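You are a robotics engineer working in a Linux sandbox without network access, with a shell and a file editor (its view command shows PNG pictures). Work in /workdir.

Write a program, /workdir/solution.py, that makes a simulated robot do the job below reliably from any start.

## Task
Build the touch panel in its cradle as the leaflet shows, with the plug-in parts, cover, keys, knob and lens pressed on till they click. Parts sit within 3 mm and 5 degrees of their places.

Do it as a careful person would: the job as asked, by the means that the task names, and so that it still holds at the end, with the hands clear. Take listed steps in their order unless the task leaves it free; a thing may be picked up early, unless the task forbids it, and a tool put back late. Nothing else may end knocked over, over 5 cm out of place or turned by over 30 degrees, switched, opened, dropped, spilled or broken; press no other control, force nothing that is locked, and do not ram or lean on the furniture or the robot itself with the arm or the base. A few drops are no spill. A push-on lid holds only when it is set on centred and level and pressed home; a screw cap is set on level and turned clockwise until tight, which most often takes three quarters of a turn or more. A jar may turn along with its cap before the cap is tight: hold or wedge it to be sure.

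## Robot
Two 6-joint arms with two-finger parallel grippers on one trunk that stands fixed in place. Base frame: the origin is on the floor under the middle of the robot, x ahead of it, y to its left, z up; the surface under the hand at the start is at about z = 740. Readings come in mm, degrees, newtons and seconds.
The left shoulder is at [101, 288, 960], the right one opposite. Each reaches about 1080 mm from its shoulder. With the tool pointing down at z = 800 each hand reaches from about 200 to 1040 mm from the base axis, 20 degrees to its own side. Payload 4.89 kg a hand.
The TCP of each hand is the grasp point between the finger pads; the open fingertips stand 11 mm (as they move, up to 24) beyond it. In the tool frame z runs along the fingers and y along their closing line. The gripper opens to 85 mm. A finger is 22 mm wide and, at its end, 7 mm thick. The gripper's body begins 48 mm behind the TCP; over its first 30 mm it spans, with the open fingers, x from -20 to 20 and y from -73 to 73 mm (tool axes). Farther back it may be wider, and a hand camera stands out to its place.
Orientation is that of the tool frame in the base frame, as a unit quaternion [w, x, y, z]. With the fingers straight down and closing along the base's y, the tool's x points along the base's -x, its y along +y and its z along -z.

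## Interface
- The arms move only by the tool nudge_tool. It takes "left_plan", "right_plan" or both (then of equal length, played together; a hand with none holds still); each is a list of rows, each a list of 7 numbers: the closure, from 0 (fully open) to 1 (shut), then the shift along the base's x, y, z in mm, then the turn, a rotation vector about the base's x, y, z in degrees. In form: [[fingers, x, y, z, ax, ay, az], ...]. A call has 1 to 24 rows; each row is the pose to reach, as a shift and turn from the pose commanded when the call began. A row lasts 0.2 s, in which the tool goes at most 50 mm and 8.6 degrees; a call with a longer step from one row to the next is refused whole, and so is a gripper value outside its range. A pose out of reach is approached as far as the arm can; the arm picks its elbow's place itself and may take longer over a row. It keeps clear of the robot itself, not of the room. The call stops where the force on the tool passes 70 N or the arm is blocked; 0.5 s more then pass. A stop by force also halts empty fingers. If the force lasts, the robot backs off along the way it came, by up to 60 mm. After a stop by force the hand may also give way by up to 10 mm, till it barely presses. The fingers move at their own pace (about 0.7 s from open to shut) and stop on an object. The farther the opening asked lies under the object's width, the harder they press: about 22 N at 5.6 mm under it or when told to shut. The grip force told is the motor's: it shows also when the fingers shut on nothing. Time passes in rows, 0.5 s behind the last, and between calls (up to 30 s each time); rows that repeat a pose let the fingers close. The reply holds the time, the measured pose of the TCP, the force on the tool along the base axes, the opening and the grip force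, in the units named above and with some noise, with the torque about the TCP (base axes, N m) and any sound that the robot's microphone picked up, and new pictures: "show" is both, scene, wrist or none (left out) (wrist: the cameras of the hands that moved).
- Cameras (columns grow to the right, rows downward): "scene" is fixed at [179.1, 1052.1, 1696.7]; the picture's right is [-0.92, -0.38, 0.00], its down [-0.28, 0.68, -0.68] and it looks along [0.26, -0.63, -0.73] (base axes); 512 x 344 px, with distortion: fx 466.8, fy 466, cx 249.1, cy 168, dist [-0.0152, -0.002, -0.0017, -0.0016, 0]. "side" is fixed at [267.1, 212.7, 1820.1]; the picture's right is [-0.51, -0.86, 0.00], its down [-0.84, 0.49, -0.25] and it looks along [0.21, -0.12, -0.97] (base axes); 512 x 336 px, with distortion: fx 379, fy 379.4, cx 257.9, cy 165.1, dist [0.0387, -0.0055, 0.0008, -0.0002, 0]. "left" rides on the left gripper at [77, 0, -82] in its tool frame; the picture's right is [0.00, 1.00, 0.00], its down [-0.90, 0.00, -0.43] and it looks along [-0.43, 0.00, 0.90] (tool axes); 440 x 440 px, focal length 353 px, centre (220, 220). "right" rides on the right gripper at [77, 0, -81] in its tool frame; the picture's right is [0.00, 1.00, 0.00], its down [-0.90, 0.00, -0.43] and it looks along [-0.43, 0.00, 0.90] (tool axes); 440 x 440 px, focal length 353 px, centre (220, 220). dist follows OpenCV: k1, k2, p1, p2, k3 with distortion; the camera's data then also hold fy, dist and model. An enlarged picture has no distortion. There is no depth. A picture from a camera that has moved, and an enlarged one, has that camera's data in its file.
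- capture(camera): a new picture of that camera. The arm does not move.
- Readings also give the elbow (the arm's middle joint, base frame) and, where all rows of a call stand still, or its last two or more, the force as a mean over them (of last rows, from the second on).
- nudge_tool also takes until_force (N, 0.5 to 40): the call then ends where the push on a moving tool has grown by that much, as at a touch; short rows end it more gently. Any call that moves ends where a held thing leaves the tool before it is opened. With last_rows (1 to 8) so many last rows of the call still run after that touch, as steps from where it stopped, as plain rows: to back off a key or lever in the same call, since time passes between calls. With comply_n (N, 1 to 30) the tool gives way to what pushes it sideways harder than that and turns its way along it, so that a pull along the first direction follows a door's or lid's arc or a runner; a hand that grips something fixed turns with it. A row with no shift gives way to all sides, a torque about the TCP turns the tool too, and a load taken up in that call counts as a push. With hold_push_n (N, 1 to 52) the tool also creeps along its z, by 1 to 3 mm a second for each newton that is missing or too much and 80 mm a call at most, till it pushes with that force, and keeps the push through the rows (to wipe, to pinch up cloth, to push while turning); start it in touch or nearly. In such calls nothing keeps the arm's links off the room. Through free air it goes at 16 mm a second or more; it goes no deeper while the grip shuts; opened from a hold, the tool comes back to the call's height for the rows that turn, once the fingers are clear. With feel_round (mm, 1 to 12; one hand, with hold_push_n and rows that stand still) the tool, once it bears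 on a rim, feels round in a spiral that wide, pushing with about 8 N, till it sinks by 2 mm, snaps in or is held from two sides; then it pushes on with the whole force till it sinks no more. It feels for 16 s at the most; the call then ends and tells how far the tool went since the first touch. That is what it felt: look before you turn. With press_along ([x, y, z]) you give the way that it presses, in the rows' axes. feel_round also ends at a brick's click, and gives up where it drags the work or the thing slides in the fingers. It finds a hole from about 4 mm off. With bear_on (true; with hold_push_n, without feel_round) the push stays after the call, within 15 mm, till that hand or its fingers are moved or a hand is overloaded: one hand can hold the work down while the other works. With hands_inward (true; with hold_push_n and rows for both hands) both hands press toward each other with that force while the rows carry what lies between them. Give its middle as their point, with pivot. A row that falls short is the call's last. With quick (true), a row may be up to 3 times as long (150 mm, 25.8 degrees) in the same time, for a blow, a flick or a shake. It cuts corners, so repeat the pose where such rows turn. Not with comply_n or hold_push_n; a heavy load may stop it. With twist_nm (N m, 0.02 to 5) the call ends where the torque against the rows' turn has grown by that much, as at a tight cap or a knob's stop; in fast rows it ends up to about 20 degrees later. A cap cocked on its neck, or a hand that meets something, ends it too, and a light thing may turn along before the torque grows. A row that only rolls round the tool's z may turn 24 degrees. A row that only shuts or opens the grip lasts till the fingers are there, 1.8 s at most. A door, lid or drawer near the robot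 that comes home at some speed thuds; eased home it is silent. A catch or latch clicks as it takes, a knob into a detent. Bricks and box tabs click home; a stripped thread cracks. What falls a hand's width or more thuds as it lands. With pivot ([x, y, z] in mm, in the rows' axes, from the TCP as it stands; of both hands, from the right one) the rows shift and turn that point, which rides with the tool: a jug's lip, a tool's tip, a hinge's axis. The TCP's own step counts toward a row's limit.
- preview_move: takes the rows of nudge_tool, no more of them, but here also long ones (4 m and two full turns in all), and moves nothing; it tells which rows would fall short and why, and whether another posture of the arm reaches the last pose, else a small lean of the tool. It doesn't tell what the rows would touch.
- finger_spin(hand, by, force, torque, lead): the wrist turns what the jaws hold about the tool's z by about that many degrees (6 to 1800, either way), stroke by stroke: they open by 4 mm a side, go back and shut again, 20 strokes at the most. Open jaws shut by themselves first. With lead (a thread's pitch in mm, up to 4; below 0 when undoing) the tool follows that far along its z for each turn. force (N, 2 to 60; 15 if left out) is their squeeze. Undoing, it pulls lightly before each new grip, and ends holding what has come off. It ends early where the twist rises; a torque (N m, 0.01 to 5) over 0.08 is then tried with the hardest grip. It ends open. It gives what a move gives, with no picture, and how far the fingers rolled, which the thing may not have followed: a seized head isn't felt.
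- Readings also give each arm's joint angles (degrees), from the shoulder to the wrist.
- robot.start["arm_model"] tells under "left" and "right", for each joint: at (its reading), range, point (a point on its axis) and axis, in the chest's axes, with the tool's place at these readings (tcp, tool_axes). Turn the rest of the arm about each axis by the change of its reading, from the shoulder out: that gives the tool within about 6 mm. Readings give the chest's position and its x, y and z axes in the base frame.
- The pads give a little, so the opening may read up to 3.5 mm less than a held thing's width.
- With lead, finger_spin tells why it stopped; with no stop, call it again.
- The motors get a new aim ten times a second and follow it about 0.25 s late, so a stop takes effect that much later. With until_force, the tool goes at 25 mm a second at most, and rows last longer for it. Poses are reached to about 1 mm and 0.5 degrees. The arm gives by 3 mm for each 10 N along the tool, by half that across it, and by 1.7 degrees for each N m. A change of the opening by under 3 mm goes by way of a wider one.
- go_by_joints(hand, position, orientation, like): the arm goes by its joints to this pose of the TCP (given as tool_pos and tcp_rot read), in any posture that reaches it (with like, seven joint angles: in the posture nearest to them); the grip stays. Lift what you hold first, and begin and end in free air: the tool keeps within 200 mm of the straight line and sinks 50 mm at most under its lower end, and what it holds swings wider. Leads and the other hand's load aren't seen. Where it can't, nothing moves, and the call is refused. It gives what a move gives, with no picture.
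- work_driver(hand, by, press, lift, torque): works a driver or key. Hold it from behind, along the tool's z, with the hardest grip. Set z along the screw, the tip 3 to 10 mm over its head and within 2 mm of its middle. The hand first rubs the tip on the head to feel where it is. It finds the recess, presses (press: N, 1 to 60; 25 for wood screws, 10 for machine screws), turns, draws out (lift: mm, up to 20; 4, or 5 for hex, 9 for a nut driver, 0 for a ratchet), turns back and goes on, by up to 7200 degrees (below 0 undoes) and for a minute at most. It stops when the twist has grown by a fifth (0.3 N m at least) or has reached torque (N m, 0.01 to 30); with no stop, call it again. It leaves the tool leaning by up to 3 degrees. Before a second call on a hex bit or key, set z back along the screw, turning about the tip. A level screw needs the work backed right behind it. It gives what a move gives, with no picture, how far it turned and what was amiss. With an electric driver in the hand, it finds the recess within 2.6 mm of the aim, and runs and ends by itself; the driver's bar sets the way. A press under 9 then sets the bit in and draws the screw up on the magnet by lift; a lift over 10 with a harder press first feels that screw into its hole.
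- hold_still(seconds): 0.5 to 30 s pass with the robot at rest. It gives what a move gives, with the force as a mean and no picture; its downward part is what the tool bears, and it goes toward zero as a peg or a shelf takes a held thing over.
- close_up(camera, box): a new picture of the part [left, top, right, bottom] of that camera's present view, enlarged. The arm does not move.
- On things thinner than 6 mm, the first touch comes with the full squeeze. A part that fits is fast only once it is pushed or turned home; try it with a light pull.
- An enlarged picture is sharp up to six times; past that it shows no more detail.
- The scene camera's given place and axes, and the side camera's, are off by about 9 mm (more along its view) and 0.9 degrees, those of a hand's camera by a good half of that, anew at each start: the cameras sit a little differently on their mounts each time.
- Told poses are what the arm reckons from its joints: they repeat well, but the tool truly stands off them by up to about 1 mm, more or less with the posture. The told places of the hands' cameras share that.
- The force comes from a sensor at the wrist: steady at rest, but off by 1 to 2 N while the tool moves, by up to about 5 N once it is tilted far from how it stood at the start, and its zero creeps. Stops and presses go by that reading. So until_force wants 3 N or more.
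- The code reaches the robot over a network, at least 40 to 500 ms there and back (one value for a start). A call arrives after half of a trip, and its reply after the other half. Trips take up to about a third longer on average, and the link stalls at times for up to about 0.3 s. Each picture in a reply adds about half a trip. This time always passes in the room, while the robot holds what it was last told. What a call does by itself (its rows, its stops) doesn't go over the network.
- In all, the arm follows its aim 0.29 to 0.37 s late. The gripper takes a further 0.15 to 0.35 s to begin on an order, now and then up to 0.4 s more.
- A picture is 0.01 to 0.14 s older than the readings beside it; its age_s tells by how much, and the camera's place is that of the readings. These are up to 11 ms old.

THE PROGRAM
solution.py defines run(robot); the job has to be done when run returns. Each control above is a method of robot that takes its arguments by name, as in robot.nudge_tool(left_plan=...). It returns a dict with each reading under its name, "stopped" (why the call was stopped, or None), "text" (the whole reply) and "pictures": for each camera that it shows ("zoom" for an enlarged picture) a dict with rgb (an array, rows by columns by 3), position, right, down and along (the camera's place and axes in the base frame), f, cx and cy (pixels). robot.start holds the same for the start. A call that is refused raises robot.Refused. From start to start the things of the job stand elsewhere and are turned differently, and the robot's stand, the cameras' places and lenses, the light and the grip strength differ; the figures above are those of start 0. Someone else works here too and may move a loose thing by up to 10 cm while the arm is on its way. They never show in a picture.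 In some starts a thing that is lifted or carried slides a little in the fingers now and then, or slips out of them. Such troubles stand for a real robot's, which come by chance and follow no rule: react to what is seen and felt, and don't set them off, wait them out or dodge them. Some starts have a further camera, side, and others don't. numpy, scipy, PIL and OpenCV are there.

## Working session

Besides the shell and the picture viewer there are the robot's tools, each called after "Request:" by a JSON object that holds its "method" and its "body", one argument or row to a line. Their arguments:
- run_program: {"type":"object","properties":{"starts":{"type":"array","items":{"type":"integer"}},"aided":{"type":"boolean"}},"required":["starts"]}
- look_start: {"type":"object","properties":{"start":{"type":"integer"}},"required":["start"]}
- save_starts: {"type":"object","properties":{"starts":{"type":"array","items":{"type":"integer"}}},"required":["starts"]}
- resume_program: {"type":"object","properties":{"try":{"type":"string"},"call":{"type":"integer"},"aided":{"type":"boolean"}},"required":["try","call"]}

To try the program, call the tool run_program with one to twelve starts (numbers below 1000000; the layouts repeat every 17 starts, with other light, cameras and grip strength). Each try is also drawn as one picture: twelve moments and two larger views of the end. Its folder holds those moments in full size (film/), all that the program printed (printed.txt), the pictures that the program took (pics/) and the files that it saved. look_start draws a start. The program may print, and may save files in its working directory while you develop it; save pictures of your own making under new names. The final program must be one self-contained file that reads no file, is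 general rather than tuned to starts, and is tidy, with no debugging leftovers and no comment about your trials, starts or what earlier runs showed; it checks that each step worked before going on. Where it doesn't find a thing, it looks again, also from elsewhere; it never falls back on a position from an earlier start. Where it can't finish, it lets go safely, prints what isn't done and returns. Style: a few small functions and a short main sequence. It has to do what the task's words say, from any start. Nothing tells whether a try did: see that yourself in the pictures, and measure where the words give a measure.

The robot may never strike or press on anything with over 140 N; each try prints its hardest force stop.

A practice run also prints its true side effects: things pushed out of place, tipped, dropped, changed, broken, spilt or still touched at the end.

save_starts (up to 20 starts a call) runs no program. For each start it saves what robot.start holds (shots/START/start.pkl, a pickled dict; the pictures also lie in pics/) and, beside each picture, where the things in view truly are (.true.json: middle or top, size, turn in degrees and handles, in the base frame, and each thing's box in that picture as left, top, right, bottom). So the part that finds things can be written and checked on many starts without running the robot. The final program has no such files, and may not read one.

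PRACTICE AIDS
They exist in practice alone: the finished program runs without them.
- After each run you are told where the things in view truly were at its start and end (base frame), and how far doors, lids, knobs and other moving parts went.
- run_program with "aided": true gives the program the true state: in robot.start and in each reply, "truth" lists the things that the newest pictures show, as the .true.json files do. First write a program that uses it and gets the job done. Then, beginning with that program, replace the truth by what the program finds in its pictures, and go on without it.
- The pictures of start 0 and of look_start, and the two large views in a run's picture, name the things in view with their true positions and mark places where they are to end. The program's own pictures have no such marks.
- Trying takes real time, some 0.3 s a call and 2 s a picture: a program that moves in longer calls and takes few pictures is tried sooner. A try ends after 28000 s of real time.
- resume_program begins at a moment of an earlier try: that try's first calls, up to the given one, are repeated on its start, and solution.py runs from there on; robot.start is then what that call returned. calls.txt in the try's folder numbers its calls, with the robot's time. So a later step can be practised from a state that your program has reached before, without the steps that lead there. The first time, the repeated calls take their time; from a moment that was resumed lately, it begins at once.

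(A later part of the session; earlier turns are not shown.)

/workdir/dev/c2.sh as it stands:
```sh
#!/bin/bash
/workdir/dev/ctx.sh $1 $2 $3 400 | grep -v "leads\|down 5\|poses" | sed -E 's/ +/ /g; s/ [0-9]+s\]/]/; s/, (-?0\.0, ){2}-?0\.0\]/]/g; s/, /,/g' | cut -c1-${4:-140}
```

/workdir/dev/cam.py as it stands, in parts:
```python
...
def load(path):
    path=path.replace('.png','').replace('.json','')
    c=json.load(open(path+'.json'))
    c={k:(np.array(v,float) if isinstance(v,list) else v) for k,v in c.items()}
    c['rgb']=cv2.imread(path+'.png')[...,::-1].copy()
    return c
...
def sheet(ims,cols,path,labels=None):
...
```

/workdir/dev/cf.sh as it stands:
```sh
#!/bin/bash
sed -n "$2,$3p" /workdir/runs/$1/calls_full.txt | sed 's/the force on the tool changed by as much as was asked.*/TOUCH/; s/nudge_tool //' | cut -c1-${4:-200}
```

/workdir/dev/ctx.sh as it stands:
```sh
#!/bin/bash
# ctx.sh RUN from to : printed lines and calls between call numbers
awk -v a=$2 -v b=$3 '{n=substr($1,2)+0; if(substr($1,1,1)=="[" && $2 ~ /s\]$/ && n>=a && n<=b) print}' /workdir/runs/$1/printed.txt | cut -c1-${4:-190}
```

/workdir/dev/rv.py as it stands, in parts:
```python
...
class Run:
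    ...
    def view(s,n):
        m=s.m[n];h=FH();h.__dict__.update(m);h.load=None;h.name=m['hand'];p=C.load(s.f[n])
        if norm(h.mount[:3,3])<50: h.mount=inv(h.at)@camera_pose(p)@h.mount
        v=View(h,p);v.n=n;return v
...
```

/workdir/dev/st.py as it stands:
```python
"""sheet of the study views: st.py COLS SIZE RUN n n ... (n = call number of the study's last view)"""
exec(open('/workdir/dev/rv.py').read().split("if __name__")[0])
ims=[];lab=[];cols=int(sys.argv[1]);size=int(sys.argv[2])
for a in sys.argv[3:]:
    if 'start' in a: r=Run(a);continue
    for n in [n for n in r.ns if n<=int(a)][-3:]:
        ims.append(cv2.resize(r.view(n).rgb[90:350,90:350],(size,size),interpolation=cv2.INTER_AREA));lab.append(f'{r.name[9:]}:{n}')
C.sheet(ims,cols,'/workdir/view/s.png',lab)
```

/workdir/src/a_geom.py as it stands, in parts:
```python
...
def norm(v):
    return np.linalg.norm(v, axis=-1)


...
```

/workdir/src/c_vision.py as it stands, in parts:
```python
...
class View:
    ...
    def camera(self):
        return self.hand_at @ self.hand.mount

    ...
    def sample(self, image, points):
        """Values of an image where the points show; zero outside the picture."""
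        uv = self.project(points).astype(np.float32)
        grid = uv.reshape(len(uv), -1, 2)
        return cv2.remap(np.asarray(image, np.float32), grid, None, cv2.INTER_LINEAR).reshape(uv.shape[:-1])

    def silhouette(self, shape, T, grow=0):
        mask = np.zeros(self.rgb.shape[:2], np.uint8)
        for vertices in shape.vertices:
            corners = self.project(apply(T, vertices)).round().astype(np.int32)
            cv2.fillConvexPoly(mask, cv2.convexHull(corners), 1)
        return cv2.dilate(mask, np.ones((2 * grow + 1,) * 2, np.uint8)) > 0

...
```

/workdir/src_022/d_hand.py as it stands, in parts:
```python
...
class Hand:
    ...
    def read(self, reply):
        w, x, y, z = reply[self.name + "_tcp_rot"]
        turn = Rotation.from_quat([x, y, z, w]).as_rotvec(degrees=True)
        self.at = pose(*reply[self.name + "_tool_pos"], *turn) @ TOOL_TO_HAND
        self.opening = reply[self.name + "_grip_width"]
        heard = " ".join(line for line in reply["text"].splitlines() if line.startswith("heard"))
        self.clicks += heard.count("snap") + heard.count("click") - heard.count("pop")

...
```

```bash
cd /workdir; for n in 1472 1671 1705 1900 1905 1947 2416 2802; do grep -a "^$n " runs/024_start12/calls_full.txt | cut -c1-210; grep -a "nudge_tool" runs/024_start12/calls_full.txt | awk -v n=$n '$1<n' | tail -1 | cut -c1-160; done; dev/c2.sh 024_start12 1440 1475
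```

```text
1472 3411.8 nudge_tool right 10 [0.0, 89.14, 21.16, -0.0, 0.0, 0.0, -62.9] {} -> [877.0, -573.8, 873.7] [-0.3, -0.9, 0.8] 85.3 0.0 ['stopped in row 10 (right hand): the force on the tool passed its limit at 78 
1471 3408.9 nudge_tool right 21 [0.0, 233.99, 55.54, -0.0, -0.0, -0.0, -165.12] {} -> [804.8, -597.8, 875.9] [-0.2, -1.2, 0.8] 85.3 0.0 []
1671 3966.8 nudge_tool right 18 [0.0, 154.58, -242.41, -8.59, -0.0, -0.0, -126.28] {} -> [882.9, -535.2, 882.3] [-0.3, 0.0, 1.6] 80.0 1.3 ['stopped in row 15 (right hand): the force on the tool passed its limit
1670 3962.8 nudge_tool right 21 [0.0, 202.88, -318.17, -11.28, -0.0, -0.0, -165.74] {} -> [762.8, -342.5, 885.7] [0.2, 0.3, 0.6] 85.3 0.1 []
1705 4047.8 nudge_tool left 17 [0.0, 76.61, 1.75, 0.0, 0.0, 0.0, 120.0] {} -> [868.5, 711.5, 877.2] [-1.3, -1.4, 0.1] 85.3 0.2 ['stopped in row 17 (left hand): the force on the tool passed its limit at 77 N (th
1702 4042.4 nudge_tool left 18 [0.0, -36.79, -67.22, 0.0, 0.0, 0.0, 120.0] {} -> [801.7, 715.6, 873.2] [-0.8, -1.4, -0.6] 85.3 0.1 []
1900 4578.5 nudge_tool left 16 [0.0, 515.75, -259.92, -183.8, -0.0, -0.0, -98.19] {} -> [877.9, 442.2, 885.7] [-5.0, -0.1, 1.0] 85.3 0.1 ['stopped in row 16 (left hand): the force on the tool passed its limit a
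1898 4574.0 nudge_tool right 14 [0.0, -106.17, -28.13, 183.8, -0.0, -0.0, -110.05] {} -> [389.0, -690.1, 1060.4] [0.6, -0.4, 0.4] 85.3 0.1 []
1905 4585.3 nudge_tool left 3 [0.0, 23.6, 9.95, -29.5, -0.41, -0.42, -3.31] {} -> [882.2, 445.1, 902.8] [-3.4, -1.2, -0.1] 80.4 0.1 ['stopped in row 3 (left hand): the force on the tool passed its limit at 87 N
1903 4583.1 nudge_tool left 1 [0.0, 0.0, 0.0, 0.0, 0.0, 0.0, 0.0] {} -> [877.9, 442.8, 905.6] [-2.7, -1.4, -1.3] 85.3 0.1 []
1947 4664.7 nudge_tool right 3 [0.0, 10.58, 10.0, -2.13, -1.37, 2.96, 3.46] {} -> [881.4, -203.9, 891.1] [-2.3, -0.2, 2.7] 77.7 1.1 ['stopped in row 2 (right hand): the force on the tool passed its limit at 96 
1946 4663.5 nudge_tool right 12 [0.0, 40.59, -35.41, 0.0, 0.0, 0.0, 75.0] {} -> [880.8, -205.8, 890.7] [-60.2, -31.0, -4.4] 77.7 0.0 []
2416 5663.9 nudge_tool right 12 [0.0, 41.39, -34.48, 0.0, 0.0, 0.0, 75.0] {} -> [881.5, -180.8, 889.7] [-5.4, -1.2, 1.2] 77.9 0.0 ['stopped in row 11 (right hand): the force on the tool passed its limit at 72 N
2413 5659.7 nudge_tool right 6 [0.0, -0.92, -22.88, 0.0, 0.0, 0.0, 30.0] {} -> [853.8, -141.0, 888.7] [-0.8, -0.1, 0.7] 84.8 0.1 []
2802 6730.0 nudge_tool left 18 [0.0, 76.63, -0.69, 0.0, 0.0, 0.0, 120.0] {} -> [874.5, 685.2, 875.1] [-1.8, -1.5, -1.7] 85.3 0.1 ['stopped in row 17 (left hand): the force on the tool passed its limit at 75 N (
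2799 6724.5 nudge_tool left 18 [0.0, -38.91, -66.02, 0.0, 0.0, 0.0, 120.0] {} -> [811.7, 692.2, 875.6] [-0.7, -1.1, -1.4] 85.3 0.0 []
[1449] study knob 0.06 (515.7 451.9 749.7 yaw 178.8 tilt 93.5) -3.4
[1449] truth []
[1459] study knob 0.17 (545.9 -599.1 749.8 yaw -94.8 tilt 89.2) -3.0
[1459] truth []
[1469] study knob 0.14 (591.4 -599.2 749.6 yaw -84.3 tilt 89.2) -3.1
[1469] truth []
[1472] >> stopped in row 10 (right hand): the force on the tool passed its limit at 78 N (the readings are from after the stop); the command
[1472] SETBACK the right hand didn't get there (stopped in row 10 (right hand): the force on the tool passed its limit at 78 N (the readings
```

View /workdir/runs/024_start12/film.png

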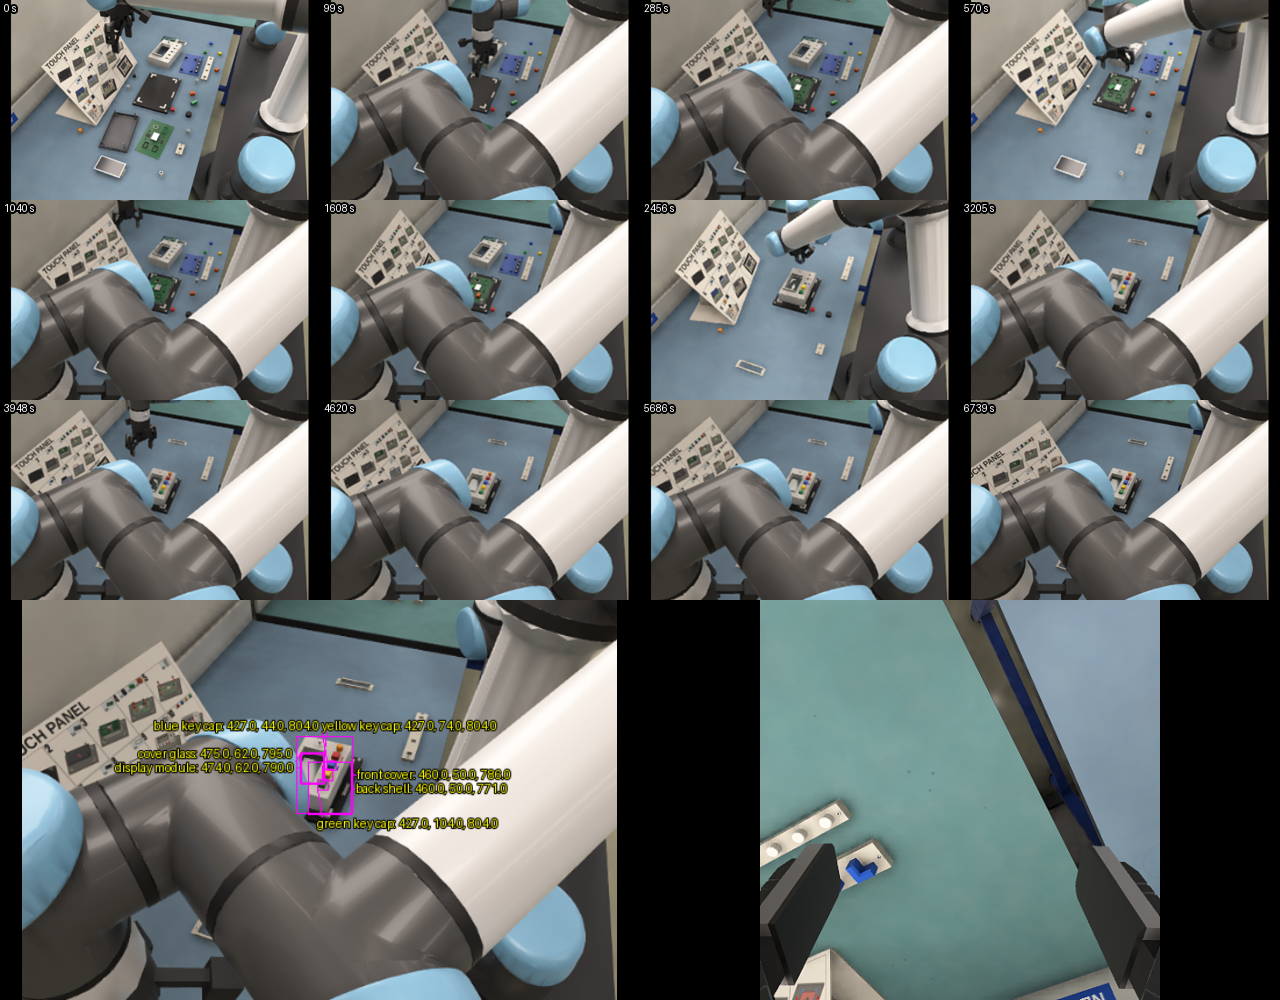

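```bash
cd /workdir; ls shots | tr '\n' ' '; python3 - <<'P'
import json,glob,numpy as np
for s in sorted(map(int,[p.split('/')[-1] for p in glob.glob('shots/*')])):
    things={}
    for f in glob.glob(f'shots/{s}/pics/*.true.json')+glob.glob(f'shots/{s}/*.true.json'):
        d=json.load(open(f)); d=d['things'] if isinstance(d,dict) else d
        for t in d:
            c=t.get('centre') or t.get('top')
            if c: things[(t['name'],tuple(c))]=t
    names=set(k[0] for k in things)
    if s==0: print(names)
    P=np.array([k[1] for k in things if not any(w in k[0] for w in('leaflet','wall','bench','table'))])
    print(s,len(P),P.min(0),P.max(0),[(k,things[k].get('size')) for k in things if 'leaf' in k[0]])
P
```

```text
0 1 10 11 12 13 14 15 16 2 3 4 5 6 7 8 9 {'yellow key cap', 'display carrier', 'cover glass', 'front cover', 'display module', 'green key cap', 'buzzer', 'back shell', 'terminal block', 'relay', 'circuit board', 'spacer'}
0 16 [ 333. -329.  746.] [673. 490. 768.] []
1 16 [ 409. -438.  746.] [726. 405. 768.] []
2 16 [ 441. -348.  746.] [787. 447. 768.] []
3 16 [ 278. -451.  746.] [687. 447. 768.] []
4 16 [ 213. -308.  743.] [622. 475. 768.] []
5 16 [ 474. -387.  746.] [846. 444. 768.] []
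6 16 [ 392. -379.  746.] [731. 452. 768.] []
7 16 [ 344. -308.  746.] [704. 530. 768.] []
8 16 [ 370. -255.  743.] [762. 598. 768.] []
9 16 [ 393. -318.  746.] [715. 553. 768.] []
10 16 [ 328. -201.  746.] [719. 627. 768.] []
11 16 [ 346. -433.  746.] [666. 459. 768.] []
12 16 [ 239. -346.  746.] [601. 450. 768.] []
13 16 [ 436. -313.  746.] [786. 508. 768.] []
14 16 [ 442. -353.  746.] [806. 531. 768.] []
15 16 [ 364. -315.  746.] [707. 581. 768.] []
16 16 [ 406. -246.  746.] [757. 550. 768.] []
```

```bash
cd /workdir; for r in runs/02[12]_*; do echo -n "$r "; grep -a nudge_tool $r/calls_full.txt | sed -E 's/.*-> \[([-0-9.]+), ([-0-9.]+), ([-0-9.]+)\].*/\1 \2 \3/' | awk '{if($1>m){m=$1;z=$3}; if($3<950&&$1>l)l=$1} END{print m,z,l}'; done
```

```text
runs/021_start11 692.1 886.5 692.1
runs/021_start12 669.3 886.9 669.3
runs/021_start15 736.9 889.2 736.9
runs/021_start17 692.8 889.1 692.8
runs/021_start18 754.3 878.6 754.3
runs/021_start22 869.6 886.3 869.6
runs/021_start25 856.0 875.4 856.0
runs/021_start26 753.2 1037.9 738.9
runs/021_start27 748.9 888.7 748.9
runs/021_start3 687.6 815.6 687.6
runs/021_start30 783.3 926.8 783.3
runs/021_start31 836.6 889.6 836.6
runs/022_start102 692.0 888.5 692.0
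runs/022_start103 811.3 814.1 811.3
runs/022_start104 814.4 888.0 814.4
runs/022_start105 687.5 856.1 687.5
runs/022_start106 651.6 888.9 651.6
runs/022_start107 868.2 886.5 868.2
runs/022_start108 825.0 935.7 825.0
runs/022_start109 727.8 888.3 727.8
runs/022_start110 792.7 888.8 792.7
runs/022_start111 753.8 1038.2 736.3
runs/022_start112 748.2 888.3 748.2
runs/022_start113 693.0 886.8 693.0
```

```bash
cd /workdir; python3 - <<'P'
import glob,re,pickle,numpy as np
seen={}
for r in sorted(glob.glob('runs/02[0-2]_*')):
    s=int(r.split('start')[1]); 
    if s%17 in seen: continue
    try: m=pickle.load(open(r+'/meta.pkl','rb'))
    except Exception: continue
    cr=[v['cradle'] for k,v in m.items() if isinstance(k,int) and v['cradle'] is not None][-1]
    txt=open(r+'/printed.txt',errors='ignore').read()
    G=np.array([[float(a),float(b)] for a,b in re.findall(r'grasp \w+ [\d.]+ \(([-\d.]+) ([-\d.]+)',txt)])
    if len(G)<20: continue
    seen[s%17]=1
    d=G-cr[:2,3]
    print(s%17,r,cr[:2,3].round(),round(np.degrees(np.arctan2(cr[1,0],cr[0,0]))),'rel',d.min(0).round(),d.max(0).round())
P
```

```text
Traceback (most recent call last):
  File "<stdin>", line 8, in <module>
IndexError: list index out of range
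```

```bash
cd /workdir; cat dev/rv.py; cat dev/fb.py; cat dev/lumpset.py; cat dev/restudy.py
```

```text
"""offline access to the views of a run, by call number"""
import glob,sys,time,pickle,json
sys.path.insert(0,'/workdir/dev')
for f in('a_geom','b_parts','c_vision','d_hand','e_job'): exec(compile(open(f'/workdir/src/{f}.py').read(),f,'exec'))
import cam as C
np.set_printoptions(suppress=True, linewidth=200, legacy='1.25')
def log(*a): pass
def keep(**k): pass
def show(T): return f"({T[0,3]:.1f} {T[1,3]:.1f} {T[2,3]:.1f} yaw {yaw_of(T):.1f} tilt {tilt_of(T):.1f})"
KINDS={k.name:k for k in [CRADLE]+[s.kind for s in STEPS]}
class FH: pass
class Run:
    def __init__(s,name):
        s.name=name;s.dir=f'/workdir/runs/{name}';s.m=pickle.load(open(s.dir+'/meta.pkl','rb'));s.keep=s.m.pop('keep',[]);s.truth=s.m.pop('truth',{})
        fs=sorted((f for f in glob.glob(s.dir+'/pics/*.png') if '/000_' not in f),key=lambda f:int(f.split('/')[-1].split('_')[0]))
        s.ns=[n for n in s.m if n];fs=fs[len(fs)-len(s.ns):];assert len(fs)==len(s.ns),(len(fs),len(s.ns));s.f=dict(zip(s.ns,fs))
    def view(s,n):
        m=s.m[n];h=FH();h.__dict__.update(m);h.load=None;h.name=m['hand'];p=C.load(s.f[n])
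        if norm(h.mount[:3,3])<50: h.mount=inv(h.at)@camera_pose(p)@h.mount
        v=View(h,p);v.n=n;return v
    def between(s,a,b): return [n for n in s.ns if a<=n<=b]
def overlay(v,shape,T,im=None,col=(255,0,0),others=()):
    im=v.rgb.copy() if im is None else im
    for u,w in v.edges(shape,T,others)[1].round().astype(int): im[w:w+2,u:u+2]=col
    return im
if __name__=='__main__':
    ims=[];lab=[];cols=int(sys.argv[1]);size=int(sys.argv[2])
    for a in sys.argv[3:]:
        if 'start' in a: r=Run(a);continue
        lo,hi=(a.split('-')*2)[:2]
        for n in r.between(int(lo),int(hi)): ims.append(cv2.resize(r.view(n).rgb,(size,size),interpolation=cv2.INTER_AREA));lab.append(f'{r.name[9:]}:{n}')
    C.sheet(ims,cols,'/workdir/view/s.png',lab)
exec(open('/workdir/dev/rv.py').read().split("if __name__")[0])
def fake(v,done=(),relief=None,seated=None):
    b=Bench.__new__(Bench);b.hand=v.hand;b.done=[];b.built={CRADLE:np.eye(4)};b.relief=CRADLE.shape.relief(pose())
    for s in done: b.built[s.kind]=b.built[s.host]@s.seat;b.tick_off(s)
    if relief is not None: b.relief=relief;b.seated=lambda k:seated
    return b
exec(open('/workdir/dev/cases.py').read().split("if __name__")[0])
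HAND={('0',2969):((125,243),805),('2',2547):((201,208),807),('5',2947):((171,217),807)}
def lumpset(batch):
    out=[]
    for r,k,t in cases(batch):
        kind=KINDS[k['kind']];vs=[r.view(m) for m in [m for m in r.ns if m<=k['n']][-3:]]
        c=np.array(t['centre']) if t else None
        if c is None and (r.name[9:],k['n']) in HAND and batch=='023':
            px,z=HAND[r.name[9:],k['n']];v=vs[1];o=v.project(v.hand.cradle[:3,3]+(0,0,20)).clip(130,310).astype(int)
            c=v.on_level((o-130+np.array(px)*260/340)[None],z)[0]
        if c is None and kind not in(SPACER,RELAY):
            for m in re.finditer(r'\[(\d+) \d+s\] study '+kind.name+r' (\S+) \((\S+) (\S+) (\S+) yaw',open(r.dir+'/printed.txt').read()):
                if int(m[1])>k['n'] and float(m[2])>0.7: c=np.array([float(x) for x in m.groups()[2:]])+(0,0,4);break
        out.append((r.name[9:],k,kind,vs,c))
    return out
def rank(f,S,count=12):
    res={}
    for name,k,kind,vs,c in S:
        if c is None: continue
        b=fake(vs[0],(),k['relief'],k['seated'])
        L=f(b,kind,vs,k['rough'],220,count)
        i=next((i+1 for i,T in enumerate(L) if norm(T[:2,3]-c[:2])<16 and abs(T[2,3]-c[2])<20),None)
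        res.setdefault(kind.name.split()[-1],[]).append(i if i and i<4 else f"{name}:{k['n']}={i}")
    for a in res.items(): print(*a)
"""redo the studies of small parts that scored well (or the given ones)"""
exec(open('/workdir/dev/cases.py').read().split("if __name__")[0])
def redo(r,k):
    kind=KINDS[k['kind']];vs=[r.view(m) for m in [m for m in r.ns if m<=k['n']][-3:]];b=fake(vs[0],(),k['relief'],k['seated'])
    L=lumps(b,kind,vs,k['rough'] if r.name<'024' else kind.middle(k['rough']),25);m,T=best_pose(kind,vs,kind.lies(*L))
    return f"{m:.2f}/{tilt_of(T):.0f} lump off {(L[0]-kind.middle(T))[:3,3].round().tolist()}"
for a in sys.argv[1:]:
    if 'start' in a: r=Run(a);txt=open(r.dir+'/printed.txt').read();continue
    k=[k for k in r.keep if k['n']==int(a) and k['what']=='study'][0]
    m=re.search(r'\[%s \d+s\] study \D+ (\S+) .* tilt (\S+)\)'%a,txt)
    print(r.name[9:],a,k['kind'],m[1],m[2],'->',redo(r,k),flush=True)
```

```bash
cd /workdir; python3 - <<'P'
import glob,re,pickle,numpy as np
seen={}
for r in sorted(glob.glob('runs/02[12]_*')+glob.glob('runs/01[89]_*'))[::-1]:
    s=int(r.split('start')[1]); 
    if s%17 in seen: continue
    try:
        m=pickle.load(open(r+'/meta.pkl','rb'))
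        cr=[v['cradle'] for k,v in m.items() if isinstance(k,int) and v['cradle'] is not None][-1]
    except Exception: continue
    txt=open(r+'/printed.txt',errors='ignore').read()
    G=np.array([[float(a),float(b)] for a,b in re.findall(r'grasp \w+ [\d.]+ \(([-\d.]+) ([-\d.]+)',txt)])
    if len(G)<20: continue
    d=G-cr[:2,3]
    q=d@cr[:2,:2]
    seen[s%17]=(s%17,r[5:],cr[:2,3].round(),round(np.degrees(np.arctan2(cr[1,0],cr[0,0]))),'rel',d.min(0).round(),d.max(0).round(),'own',q.min(0).round(),q.max(0).round())
for k in sorted(seen): print(*seen[k])
P
```

```text
0 022_start102 [560. 101.] -90 rel [-223. -444.] [114. 389.] own [-389. -223.] [444. 114.]
1 022_start103 [610.   1.] -90 rel [-201. -445.] [201. 404.] own [-404. -201.] [444. 202.]
2 022_start104 [660.  50.] -90 rel [-219. -432.] [127. 397.] own [-397. -219.] [431. 126.]
3 022_start105 [510.  -1.] -90 rel [-227. -487.] [177. 448.] own [-448. -226.] [487. 178.]
4 022_start106 [460. 100.] -90 rel [-247. -409.] [162. 375.] own [-375. -247.] [409. 161.]
5 021_start22 [710.  51.] -90 rel [-237. -441.] [137. 392.] own [-392. -237.] [441. 136.]
6 022_start108 [611.  50.] -90 rel [-219. -481.] [150. 402.] own [-403. -217.] [481. 152.]
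7 022_start109 [560. 100.] -90 rel [-216. -420.] [143. 430.] own [-430. -216.] [419. 143.]
8 022_start110 [610. 150.] -90 rel [-240. -405.] [152. 526.] own [-526. -240.] [405. 152.]
9 022_start111 [610. 150.] -90 rel [-217. -482.] [114. 403.] own [-403. -218.] [481. 115.]
10 022_start112 [560. 200.] -90 rel [-232. -401.] [159. 429.] own [-429. -232.] [401. 159.]
11 022_start113 [561.  50.] -90 rel [-228. -483.] [106. 495.] own [-495. -228.] [483. 106.]
12 021_start12 [460.  50.] -90 rel [-221. -443.] [209. 400.] own [-400. -221.] [442. 210.]
13 021_start30 [660. 101.] -90 rel [-224. -467.] [121. 408.] own [-408. -224.] [467. 121.]
14 021_start31 [660. 100.] -90 rel [-218. -486.] [146. 431.] own [-431. -219.] [486. 146.]
15 021_start15 [560. 150.] -90 rel [-228. -498.] [148. 437.] own [-437. -227.] [498. 147.]
16 018_start16 [611. 150.] -90 rel [-204. -396.] [146. 404.] own [-404. -204.] [396. 145.]
```

```bash
cd /workdir; cat > dev/ortho.py <<'P'
exec(open('/workdir/dev/rv.py').read().split("if __name__")[0])
ims=[];lab=[]
for name in sys.argv[1:]:
    r=Run(name);cr=[v['cradle'] for v in r.m.values() if v['cradle'] is not None][-1]
    xs=np.arange(1250,50,-3.);ys=np.arange(950,-800,-3.)
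    g=np.stack(np.broadcast_arrays(xs[:,None],ys[None],740.),-1)
    acc=np.zeros(g.shape);w=np.zeros(g.shape[:2])
    for n in r.ns[:10]:
        v=r.view(n);m=v.sample(~v.silhouette(v.fingers,v.hand_at,6),g)/(1+norm(g[...,:2]-v.camera[:2,3])/100)**8
        acc+=m[...,None]*np.stack([v.sample(v.rgb[...,c],g) for c in range(3)],-1);w+=m
    im=np.uint8(acc/np.maximum(w,1e-12)[...,None])
    for d in(0,300,400,500): cv2.line(im,(0,int((1250-cr[0,3]-d)/3)),(60,int((1250-cr[0,3]-d)/3)),(255,0,0),1)
    ims.append(im);lab.append(name)
C.sheet(ims,2,'/workdir/view/s.png',lab)
P
python3 dev/ortho.py 021_start12 022_start106 021_start3 022_start109
```

```text
(no output)
```

View /workdir/view/s.png

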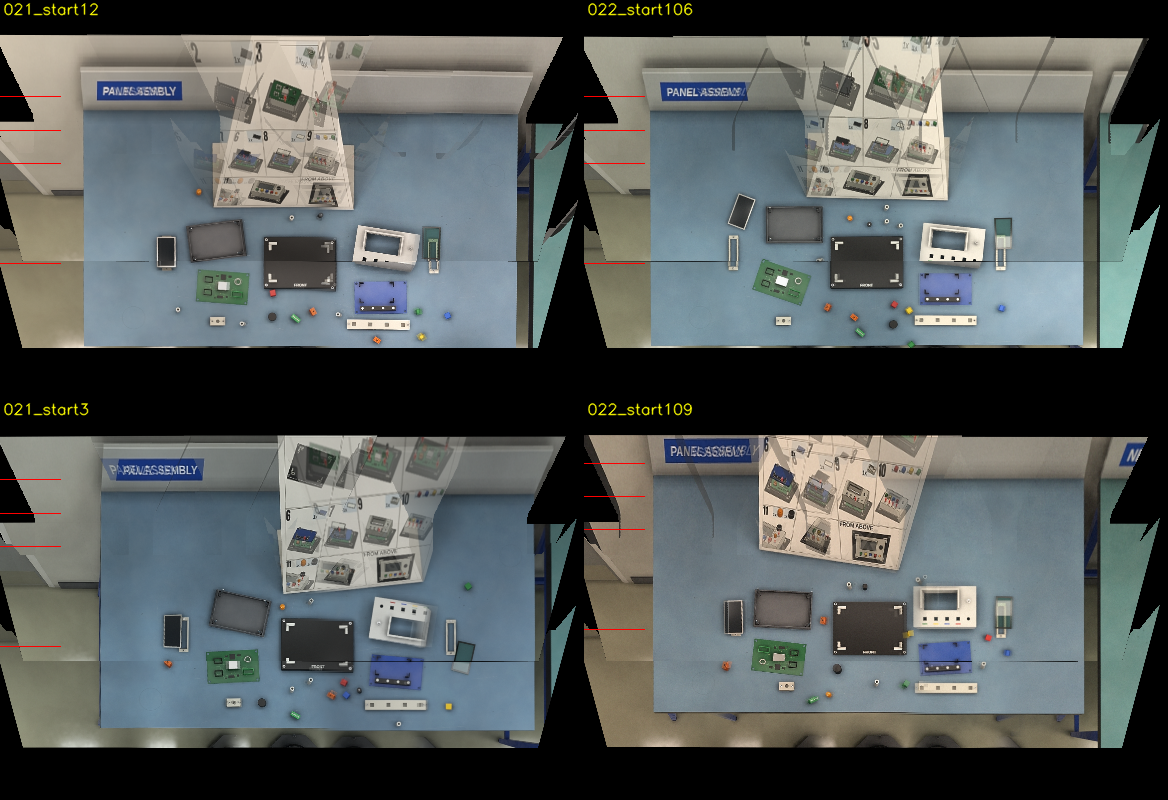

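```bash
cd /workdir; python3 - <<'P'
import glob,re,pickle,numpy as np
for r in sorted(glob.glob('runs/02[1-4]_*')):
    try:
        m=pickle.load(open(r+'/meta.pkl','rb'))
        cr=[v['cradle'] for k,v in m.items() if isinstance(k,int) and v['cradle'] is not None][-1]
    except Exception: continue
    P=np.array([[float(x) for x in g] for g in re.findall(r'(?m)^(\d+) \S+ nudge_tool.*?-> \[([-\d.]+), ([-\d.]+), ([-\d.]+)\]',open(r+'/calls_full.txt').read())])
    P[:,1:]-=cr[:3,3]
    k=(P[:,1]>200)&(abs(P[:,2])<260)&(P[:,3]<220)
    if k.any(): print(r,P[k].round().astype(int).tolist()[:8])
P
dev/c2.sh 024_start3 1258 1330; python3 dev/rv.py 4 300 024_start3 1258-1290
```

```text
runs/022_start108 [[126, 214, -239, 195]]
runs/023_start0 [[442, 204, 40, 146], [445, 204, 73, 136], [1795, 203, 174, 149], [1798, 229, 155, 142], [1799, 238, 148, 139], [1805, 230, 72, 139], [1811, 236, 120, 142], [1812, 255, 105, 139]]
runs/023_start10 [[926, 204, 178, 146], [1326, 202, -63, 139], [2042, 213, 156, 181], [2048, 217, 79, 181], [2051, 237, -15, 170], [2052, 249, -69, 163], [2058, 230, -143, 164], [2129, 228, 200, 137]]
runs/023_start2 [[1157, 211, 192, 142], [1158, 219, 194, 138], [1164, 212, 118, 139], [1662, 223, -202, 136], [1677, 203, -244, 74], [1679, 203, -244, 28], [1680, 203, -244, 29], [1682, 203, -244, 41]]
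runs/023_start4 [[2326, 251, 30, 181], [2332, 229, -43, 180], [2336, 220, -131, 153], [2342, 245, -204, 153], [2345, 216, -144, 163], [2346, 205, -119, 167], [2352, 231, -191, 168], [2355, 203, -133, 176]]
runs/023_start7 [[2372, 208, -167, 149]]
runs/024_start1 [[1053, 209, 86, 148]]
runs/024_start12 [[425, 227, -167, 143], [431, 242, -242, 143], [497, 267, -84, 143], [500, 215, -140, 144], [503, 290, -157, 143], [1501, 208, 258, 146], [1504, 275, 221, 146], [1518, 241, 231, 138]]
runs/024_start13 [[192, 214, 11, 148], [201, 205, 11, 148], [202, 213, 24, 148], [211, 206, 144, 148], [212, 213, 172, 148], [218, 208, 95, 147], [355, 220, 50, 148], [364, 213, 26, 148]]
runs/024_start14 [[165, 205, 92, 138], [187, 203, 93, 137], [512, 223, 208, 136], [532, 201, 213, 135], [610, 219, 243, 132], [613, 255, 203, 133]]
runs/024_start16 [[441, 232, 158, 148], [447, 231, 82, 148], [564, 216, -92, 139], [665, 234, 156, 148], [671, 233, 80, 148], [691, 261, 252, 139], [726, 222, -95, 139], [827, 243, 148, 143]]
runs/024_start3 [[579, 203, 134, 135], [580, 202, 134, 135], [1463, 215, 13, 188], [1464, 216, 13, 187], [1470, 202, -22, 188]]
runs/024_start9 [[2322, 241, 209, 136], [2530, 317, 253, 136], [2533, 314, 230, 136], [2536, 319, 204, 144], [2537, 321, 205, 143], [2538, 321, 205, 143], [2539, 324, 211, 151], [2540, 320, 207, 159]]
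[1258] CHECK display module [-0.26 0.24 0.92 0.01 0.06 -0.14] 0.99 0.93
[1258] ===== cover glass
[1262] inspect cover glass [(0.62,[479.5,-437.9])]
[1271] study cover glass 0.71 (478.3 -436.6 744.2 yaw 167.8 tilt 8.8) 0.0
[1271] truth []
[1272] grasp right 0.63 (466.0 -436.8 764.3 yaw -12.2 tilt 8.8) (524.6 0.6 813.9 yaw 90.5 tilt 0.1) 54 0
[1276] DRAG cover glass [-14. -79. 0.] 2.51
[1280] rub from -2.8
[1281] rub to -10.9
[1285] inspect cover glass [(0.49,[477.6,-437.3])]
[1294] study cover glass 0.71 (478.0 -437.4 742.3 yaw 167.3 tilt 4.8) -0.1
[1294] truth []
[1295] grasp right 0.93 (466.0 -436.3 761.8 yaw -12.7 tilt 4.8) (524.7 0.6 813.0 yaw 90.5 tilt 0.1) 54 0
[1297] hover [ 0.4 0.44 0. -0. -0. 0.15] 0.71 0.68
[1298] touch [ 0.5 -0. 1.1 0.1 -0. -0.2]
[1300] gripped 54.0 54 [ 0.57 0.39 -1.01 0.08 -0.01 -0.2 ]
[1301] ref [ 0.57 0.67 -0.05 -0. 0.03 0.34] 0.56
[1304] held [([0.2,-0.1,-0.6,-0.3,-0.8,0.2],0.6),([0.4,-0.0,-0.8,-0.3,-1.0,0.1],0.61)]
[1305] >> stopped in row 7 (right hand): the held thing left the tool; the commanded pose is now the measured one
[1305] SETBACK it slipped in the fingers
[1306] LOST cover glass (491.9 -324.7 818.2 yaw -167.2 tilt 3.4) 42.4
[1312] inspect cover glass [(0.43,[481.3,-305.4]),(0.26,[561.9,-303.3]),(0.14,[547.6,-237.7])]
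[1321] study cover glass 0.23 (483.3 -306.6 758.6 yaw 173.9 tilt 11.9) 8.1
[1321] truth []
```

View /workdir/view/s.png

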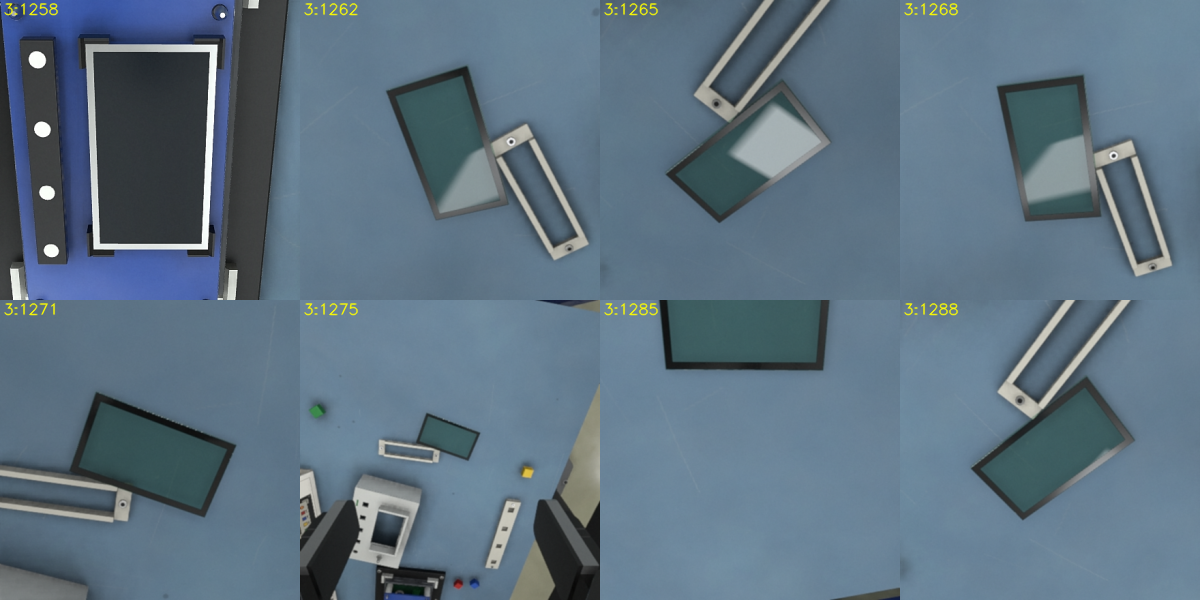

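```bash
cd /workdir; for r in runs/01[6-9]_* runs/02[0-4]_*; do if grep -aq "DRAG cover glass\|DRAG display" $r/printed.txt; then echo "## ${r:5}"; grep -a -B3 -A6 "DRAG cover glass\|DRAG display" $r/printed.txt | grep -a "study\|DRAG\|rub" | sed -E 's/ +/ /g; s/ [0-9]+s\]/]/; s/cover glass/G/; s/display module/D/' | tr '\n' ' ' | cut -c1-420; echo; fi; done; dev/cf.sh 024_start3 1277 1283; python3 dev/rv.py 4 300 024_start3 1294-1321
```

```text
## 018_start14
[434] study G 0.72 (779.9 -270.6 745.6 yaw 169.2 tilt 9.9) 0.4 [439] DRAG G [14. 79. 0.] 2.52 [457] study G 0.67 (793.4 -203.0 741.4 yaw 168.9 tilt 0.0) 0.9 

## 018_start8
[426] study D 0.88 (659.4 597.3 740.6 yaw 170.2 tilt 0.0) 0.7 [433] DRAG D [14. 79. 0.] 2.47 [451] study D 0.97 (672.1 673.4 740.7 yaw 169.9 tilt 0.0) 0.8 

## 021_start11
[426] study G 0.76 (636.4 -370.8 747.8 yaw 5.9 tilt 14.5) 0.6 [431] DRAG G [ 14. -79. 0.] 2.54 [435] rub from -5.6 [436] rub to -13.7 [449] study G 0.73 (647.8 -432.2 740.9 yaw 5.9 tilt 0.0) 0.6 

## 021_start15
[428] study G 0.86 (677.0 -283.8 744.1 yaw 6.2 tilt 9.3) -1.1 [433] DRAG G [ 14. -79. 0.] 2.51 [437] rub from -4.2 [438] rub to -10.0 [451] study G 0.82 (689.0 -347.2 740.4 yaw 6.6 tilt 0.0) 0.1 

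## 021_start25
[388] study D 0.88 (658.5 597.2 740.4 yaw 170.0 tilt 0.0) 0.4 [393] DRAG D [14. 79. 0.] 2.47 [396] rub from 0.4 [397] rub to 0.3 [411] study D 0.95 (671.3 675.3 741.0 yaw 169.9 tilt 0.0) 1.0 

## 021_start26
[421] study G 0.79 (714.9 -279.7 744.7 yaw 10.6 tilt 9.7) 0.2 [426] DRAG G [ 14. -79. 0.] 2.52 [430] rub from -3.0 [431] rub to -9.3 [444] study G 0.82 (726.4 -342.2 740.0 yaw 10.8 tilt 0.0) 0.0 

## 021_start3
[421] study G 0.69 (478.6 -436.8 744.0 yaw 167.8 tilt 9.1) -0.4 [426] DRAG G [-14. -79. 0.] 2.51 [430] rub from -3.1 [431] rub to -9.0 [444] study G 0.65 (469.0 -492.1 740.2 yaw 167.2 tilt 0.0) 0.3 

## 021_start31
[420] study G 0.79 (779.9 -269.9 744.9 yaw 169.1 tilt 9.2) 0.2 [425] DRAG G [14. 79. 0.] 2.51 [428] rub from -3.6 [429] rub to -9.4 [443] study G 0.76 (792.3 -203.5 740.8 yaw 168.9 tilt 0.0) 0.7 

## 022_start105
[412] study G 0.75 (477.6 -436.9 744.2 yaw 167.5 tilt 8.8) -0.1 [417] DRAG G [-14. -79. 0.] 2.51 [421] rub from -3.0 [422] rub to -8.6 [435] study G 0.72 (469.2 -487.8 741.4 yaw 167.5 tilt 1.5) -0.1 

## 022_start108
[572] study G 0.69 (605.2 -380.0 746.6 yaw 9.5 tilt 9.7) 0.4 [577] DRAG G [ -0. -80. 0.] 2.52 [581] rub from -3.5 [582] rub to -11.4 [595] study G 0.7 (607.9 -431.0 741.1 yaw 8.0 tilt 0.0) 0.5 

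## 022_start110
[390] study D 0.81 (658.1 597.8 741.1 yaw 170.1 tilt 0.0) 1.1 [395] DRAG D [14. 79. 0.] 2.47 [398] rub from 0.3 [399] rub to 0.4 [413] study D 0.89 (671.5 676.1 740.7 yaw 170.2 tilt 0.0) 0.7 

## 022_start111
[415] study G 0.72 (715.3 -280.0 745.4 yaw 10.9 tilt 10.4) 0.1 [420] DRAG G [ 14. -79. 0.] 2.52 [424] rub from -3.9 [425] rub to -10.2 [438] study G 0.81 (724.3 -332.0 740.2 yaw 11.2 tilt 0.0) 0.0 

## 022_start113
[432] study G 0.82 (636.5 -371.1 747.2 yaw 5.5 tilt 14.4) -0.4 [437] DRAG G [ 14. -79. 0.] 2.54 [441] rub from -5.9 [442] rub to -13.8 [455] study G 0.79 (647.1 -424.7 740.5 yaw 5.7 tilt 0.0) -0.1 

## 024_start11
[779] study G 0.76 (636.3 -370.6 747.3 yaw 5.7 tilt 14.5) -0.5 [784] DRAG G [ 14. -79. 0.] 2.54 [788] rub from -6.9 [789] rub to -15.2 [802] study G 0.73 (649.3 -434.5 740.7 yaw 5.7 tilt 0.0) 0.4 

## 024_start14
[985] study G 0.73 (780.6 -270.1 745.3 yaw 169.4 tilt 10.4) -0.7 [990] DRAG G [27. 75. 0.] 2.52 [993] rub from -6.0 [994] rub to -11.6 [1008] study G 0.65 (800.5 -214.3 740.9 yaw 169.3 tilt 0.0) 0.7 [1058] study G 0.76 (760.8 -27.2 745.8 yaw 20.5 tilt 12.2) -0.6 [1063] DRAG G [ 40. -69. 0.] 2.52 [1067] rub from -5.4 [1068] rub to -12.0 [1081] study G 0.81 (790.9 -79.2 740.3 yaw 21.4 tilt 0.0) 0.2 

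## 024_start3
[1271] study G 0.71 (478.3 -436.6 744.2 yaw 167.8 tilt 8.8) 0.0 [1276] DRAG G [-14. -79. 0.] 2.51 [1280] rub from -2.8 [1281] rub to -10.9 [1294] study G 0.71 (478.0 -437.4 742.3 yaw 167.3 tilt 4.8) -0.1 

## 024_start6
[832] study G 0.68 (605.2 -378.9 746.4 yaw 9.8 tilt 9.9) 0.5 [837] DRAG G [ -0. -80. 0.] 2.52 [841] rub from -3.6 [842] rub to -11.4 [855] study G 0.74 (606.6 -438.1 741.0 yaw 8.9 tilt 0.0) 0.8 

## 024_start9
[1442] study G 0.78 (715.3 -280.4 744.9 yaw 10.4 tilt 10.3) -0.8 [1447] DRAG G [ 27. -75. 0.] 2.52 [1451] rub from -5.1 [1452] rub to -11.1 [1465] study G 0.8 (738.4 -341.1 740.4 yaw 10.5 tilt 0.0) 0.3 

1277 2811.9 right 21 [0.71, -9.76, 61.04, -131.63, -0.0, -0.0, -162.57] {} -> [480.4, -451.6, 906.2] [1.0, -1.0, 1.6] 24.9 0.1 []
1278 2814.7 right 9 [0.71, -2.32, 14.53, -103.18, 0.0, 0.0, -38.71] {} -> [477.6, -436.1, 803.0] [1.1, -0.4, 1.6] 24.9 0.2 []
1279 2816.8 right 5 [0.71, 0.0, 0.0, -18.0, 0.0, 0.0, 0.0] {'until_force': 4} -> [478.1, -436.9, 785.2] [0.9, -0.7, 1.7] 24.9 0.1 []
1280 2820.0 right 21 [0.71, 0.0, 0.0, -30.0, 0.0, 0.0, 0.0] {'until_force': 4} -> [478.9, -436.8, 772.4] [0.8, -1.2, 1.7] 24.9 0.6 ["stopped in row 11 (right hand): TOUCH
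1281 2825.1 right 20 [0.71, -13.89, -78.78, 0.0, 0.0, 0.0, -0.0] {'hold_push_n': 4} -> [464.6, -515.5, 764.3] [1.2, -0.6, 1.5] 24.9 0.0 []
1282 2827.6 right 7 [0.71, 0.0, 0.0, 110.7, -0.0, 0.0, 0.0] {} -> [464.0, -515.2, 875.2] [1.2, -0.4, 1.7] 24.9 0.0 []
1283 2827.6 preview_move right 1 [0.71, 2.05, 10.44, 54.37, -0.32, 0.03, -0.0] {} -> ['every row is in reach']
```

View /workdir/view/s.png

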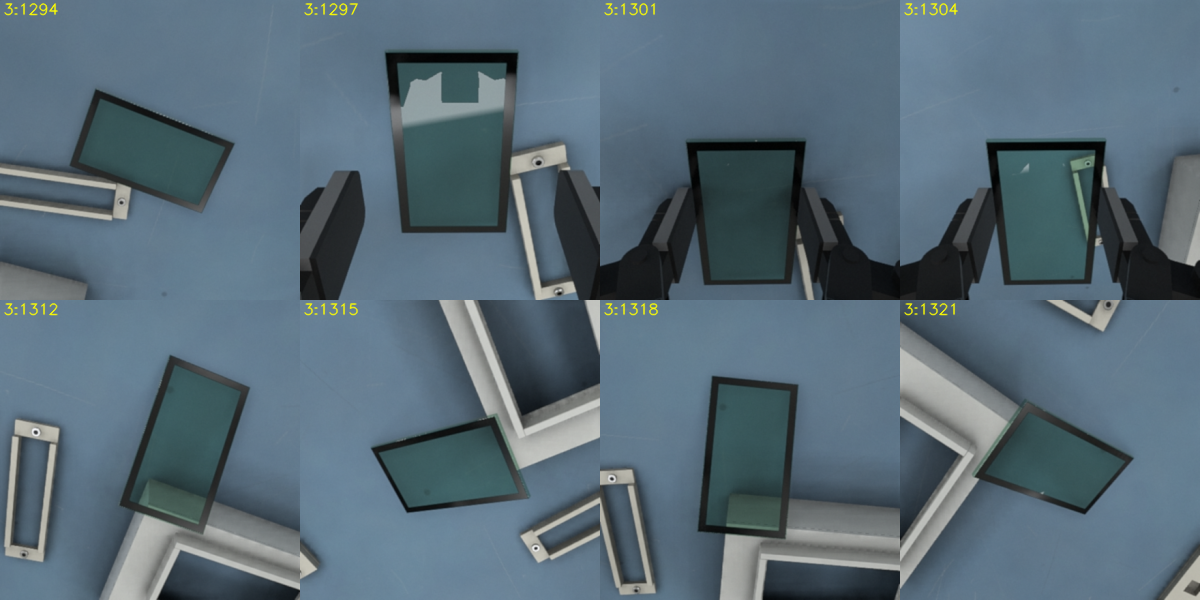

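```bash
cd /workdir; python3 dev/st.py 6 210 024_start3 171 024_start13 179 892 024_start12 255 024_start14 553 024_start8 1716; dev/c2.sh 024_start8 573 1100 110 | grep -a "study\|SETBACK\|DRAG\|>>\|rub" | head -70
```

```text
[574] SETBACK it slipped in the fingers
[587] study relay 0.97 (629.3 195.2 777.9 yaw -89.4 tilt 179.4) 21.5
[618] study relay 0.91 (449.3 109.9 759.8 yaw 92.2 tilt 0.0) 19.7
[631] >> heard: pop
[634] SETBACK the left hand didn't get there (fell short)
[650] study relay 0.9 (601.3 208.0 783.4 yaw 1.7 tilt 92.6) 32.1
[661] SETBACK something is in the way of the fingers
[673] study relay 0.89 (601.0 208.2 783.6 yaw 1.3 tilt 93.0) 32.1
[684] SETBACK something is in the way of the fingers
[696] study relay 0.88 (599.9 208.4 783.9 yaw 1.1 tilt 92.3) 32.6
[704] DRAG relay [ -0. -25. 0.] 0.12
[708] rub from -0.7
[709] rub to 0.9
[719] study relay 0.82 (601.2 202.3 784.2 yaw 1.4 tilt 93.8) 32.8
[730] SETBACK something is in the way of the fingers
[742] study relay 0.84 (601.2 202.1 783.8 yaw 1.4 tilt 93.2) 32.5
[753] SETBACK something is in the way of the fingers
[765] study relay 0.88 (600.9 202.6 783.5 yaw 1.4 tilt 92.9) 32.2
[773] DRAG relay [ -0. -25. 0.] 0.2
[777] rub from -0.4
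[778] rub to -1.7
[788] study relay 0.51 (597.2 191.9 774.4 yaw 4.4 tilt 79.2) 26.0
[808] study relay 0.81 (648.6 216.3 759.1 yaw -180.0 tilt 90.7) 12.3
[817] DRAG relay [25. 0. 0.] 0.84
[821] rub from 0.2
[822] rub to -1.6
[832] study relay 0.78 (649.9 216.3 759.1 yaw -179.8 tilt 91.2) 11.9
[841] DRAG relay [25. 0. 0.] 0.88
[845] rub from -0.0
[846] rub to -2.4
[856] study relay 0.78 (649.8 216.5 759.1 yaw -179.4 tilt 91.2) 12.0
[865] DRAG relay [25. -4. 0.] 0.88
[869] rub from -0.0
[870] rub to -2.1
[880] study relay 0.8 (649.9 216.5 758.9 yaw -179.7 tilt 92.4) 11.5
[889] DRAG relay [25. -4. 0.] 0.88
[893] rub from 0.4
[894] rub to -2.2
[904] study relay 0.81 (649.8 216.2 759.2 yaw -179.7 tilt 92.1) 11.8
[913] DRAG relay [25. 0. 0.] 0.88
[917] rub from 0.2
[918] rub to -2.6
[928] study relay 0.72 (650.0 199.4 758.7 yaw 0.7 tilt 89.5) 11.9
[948] study relay 0.81 (649.6 215.9 759.2 yaw 179.9 tilt 91.8) 12.1
[957] DRAG relay [25. -4. 0.] 0.86
[961] rub from 0.1
[962] rub to -2.1
[1004] SETBACK the left hand didn't get there (fell short)
[1006] >> heard: pop
[1024] SETBACK the left hand didn't get there (fell short)
[1047] SETBACK the left hand didn't get there (fell short)
[1070] >> heard: snap
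[1070] SETBACK the left hand didn't get there (fell short)
[1071] >> heard: pop
[1093] SETBACK the left hand didn't get there (fell short)
```

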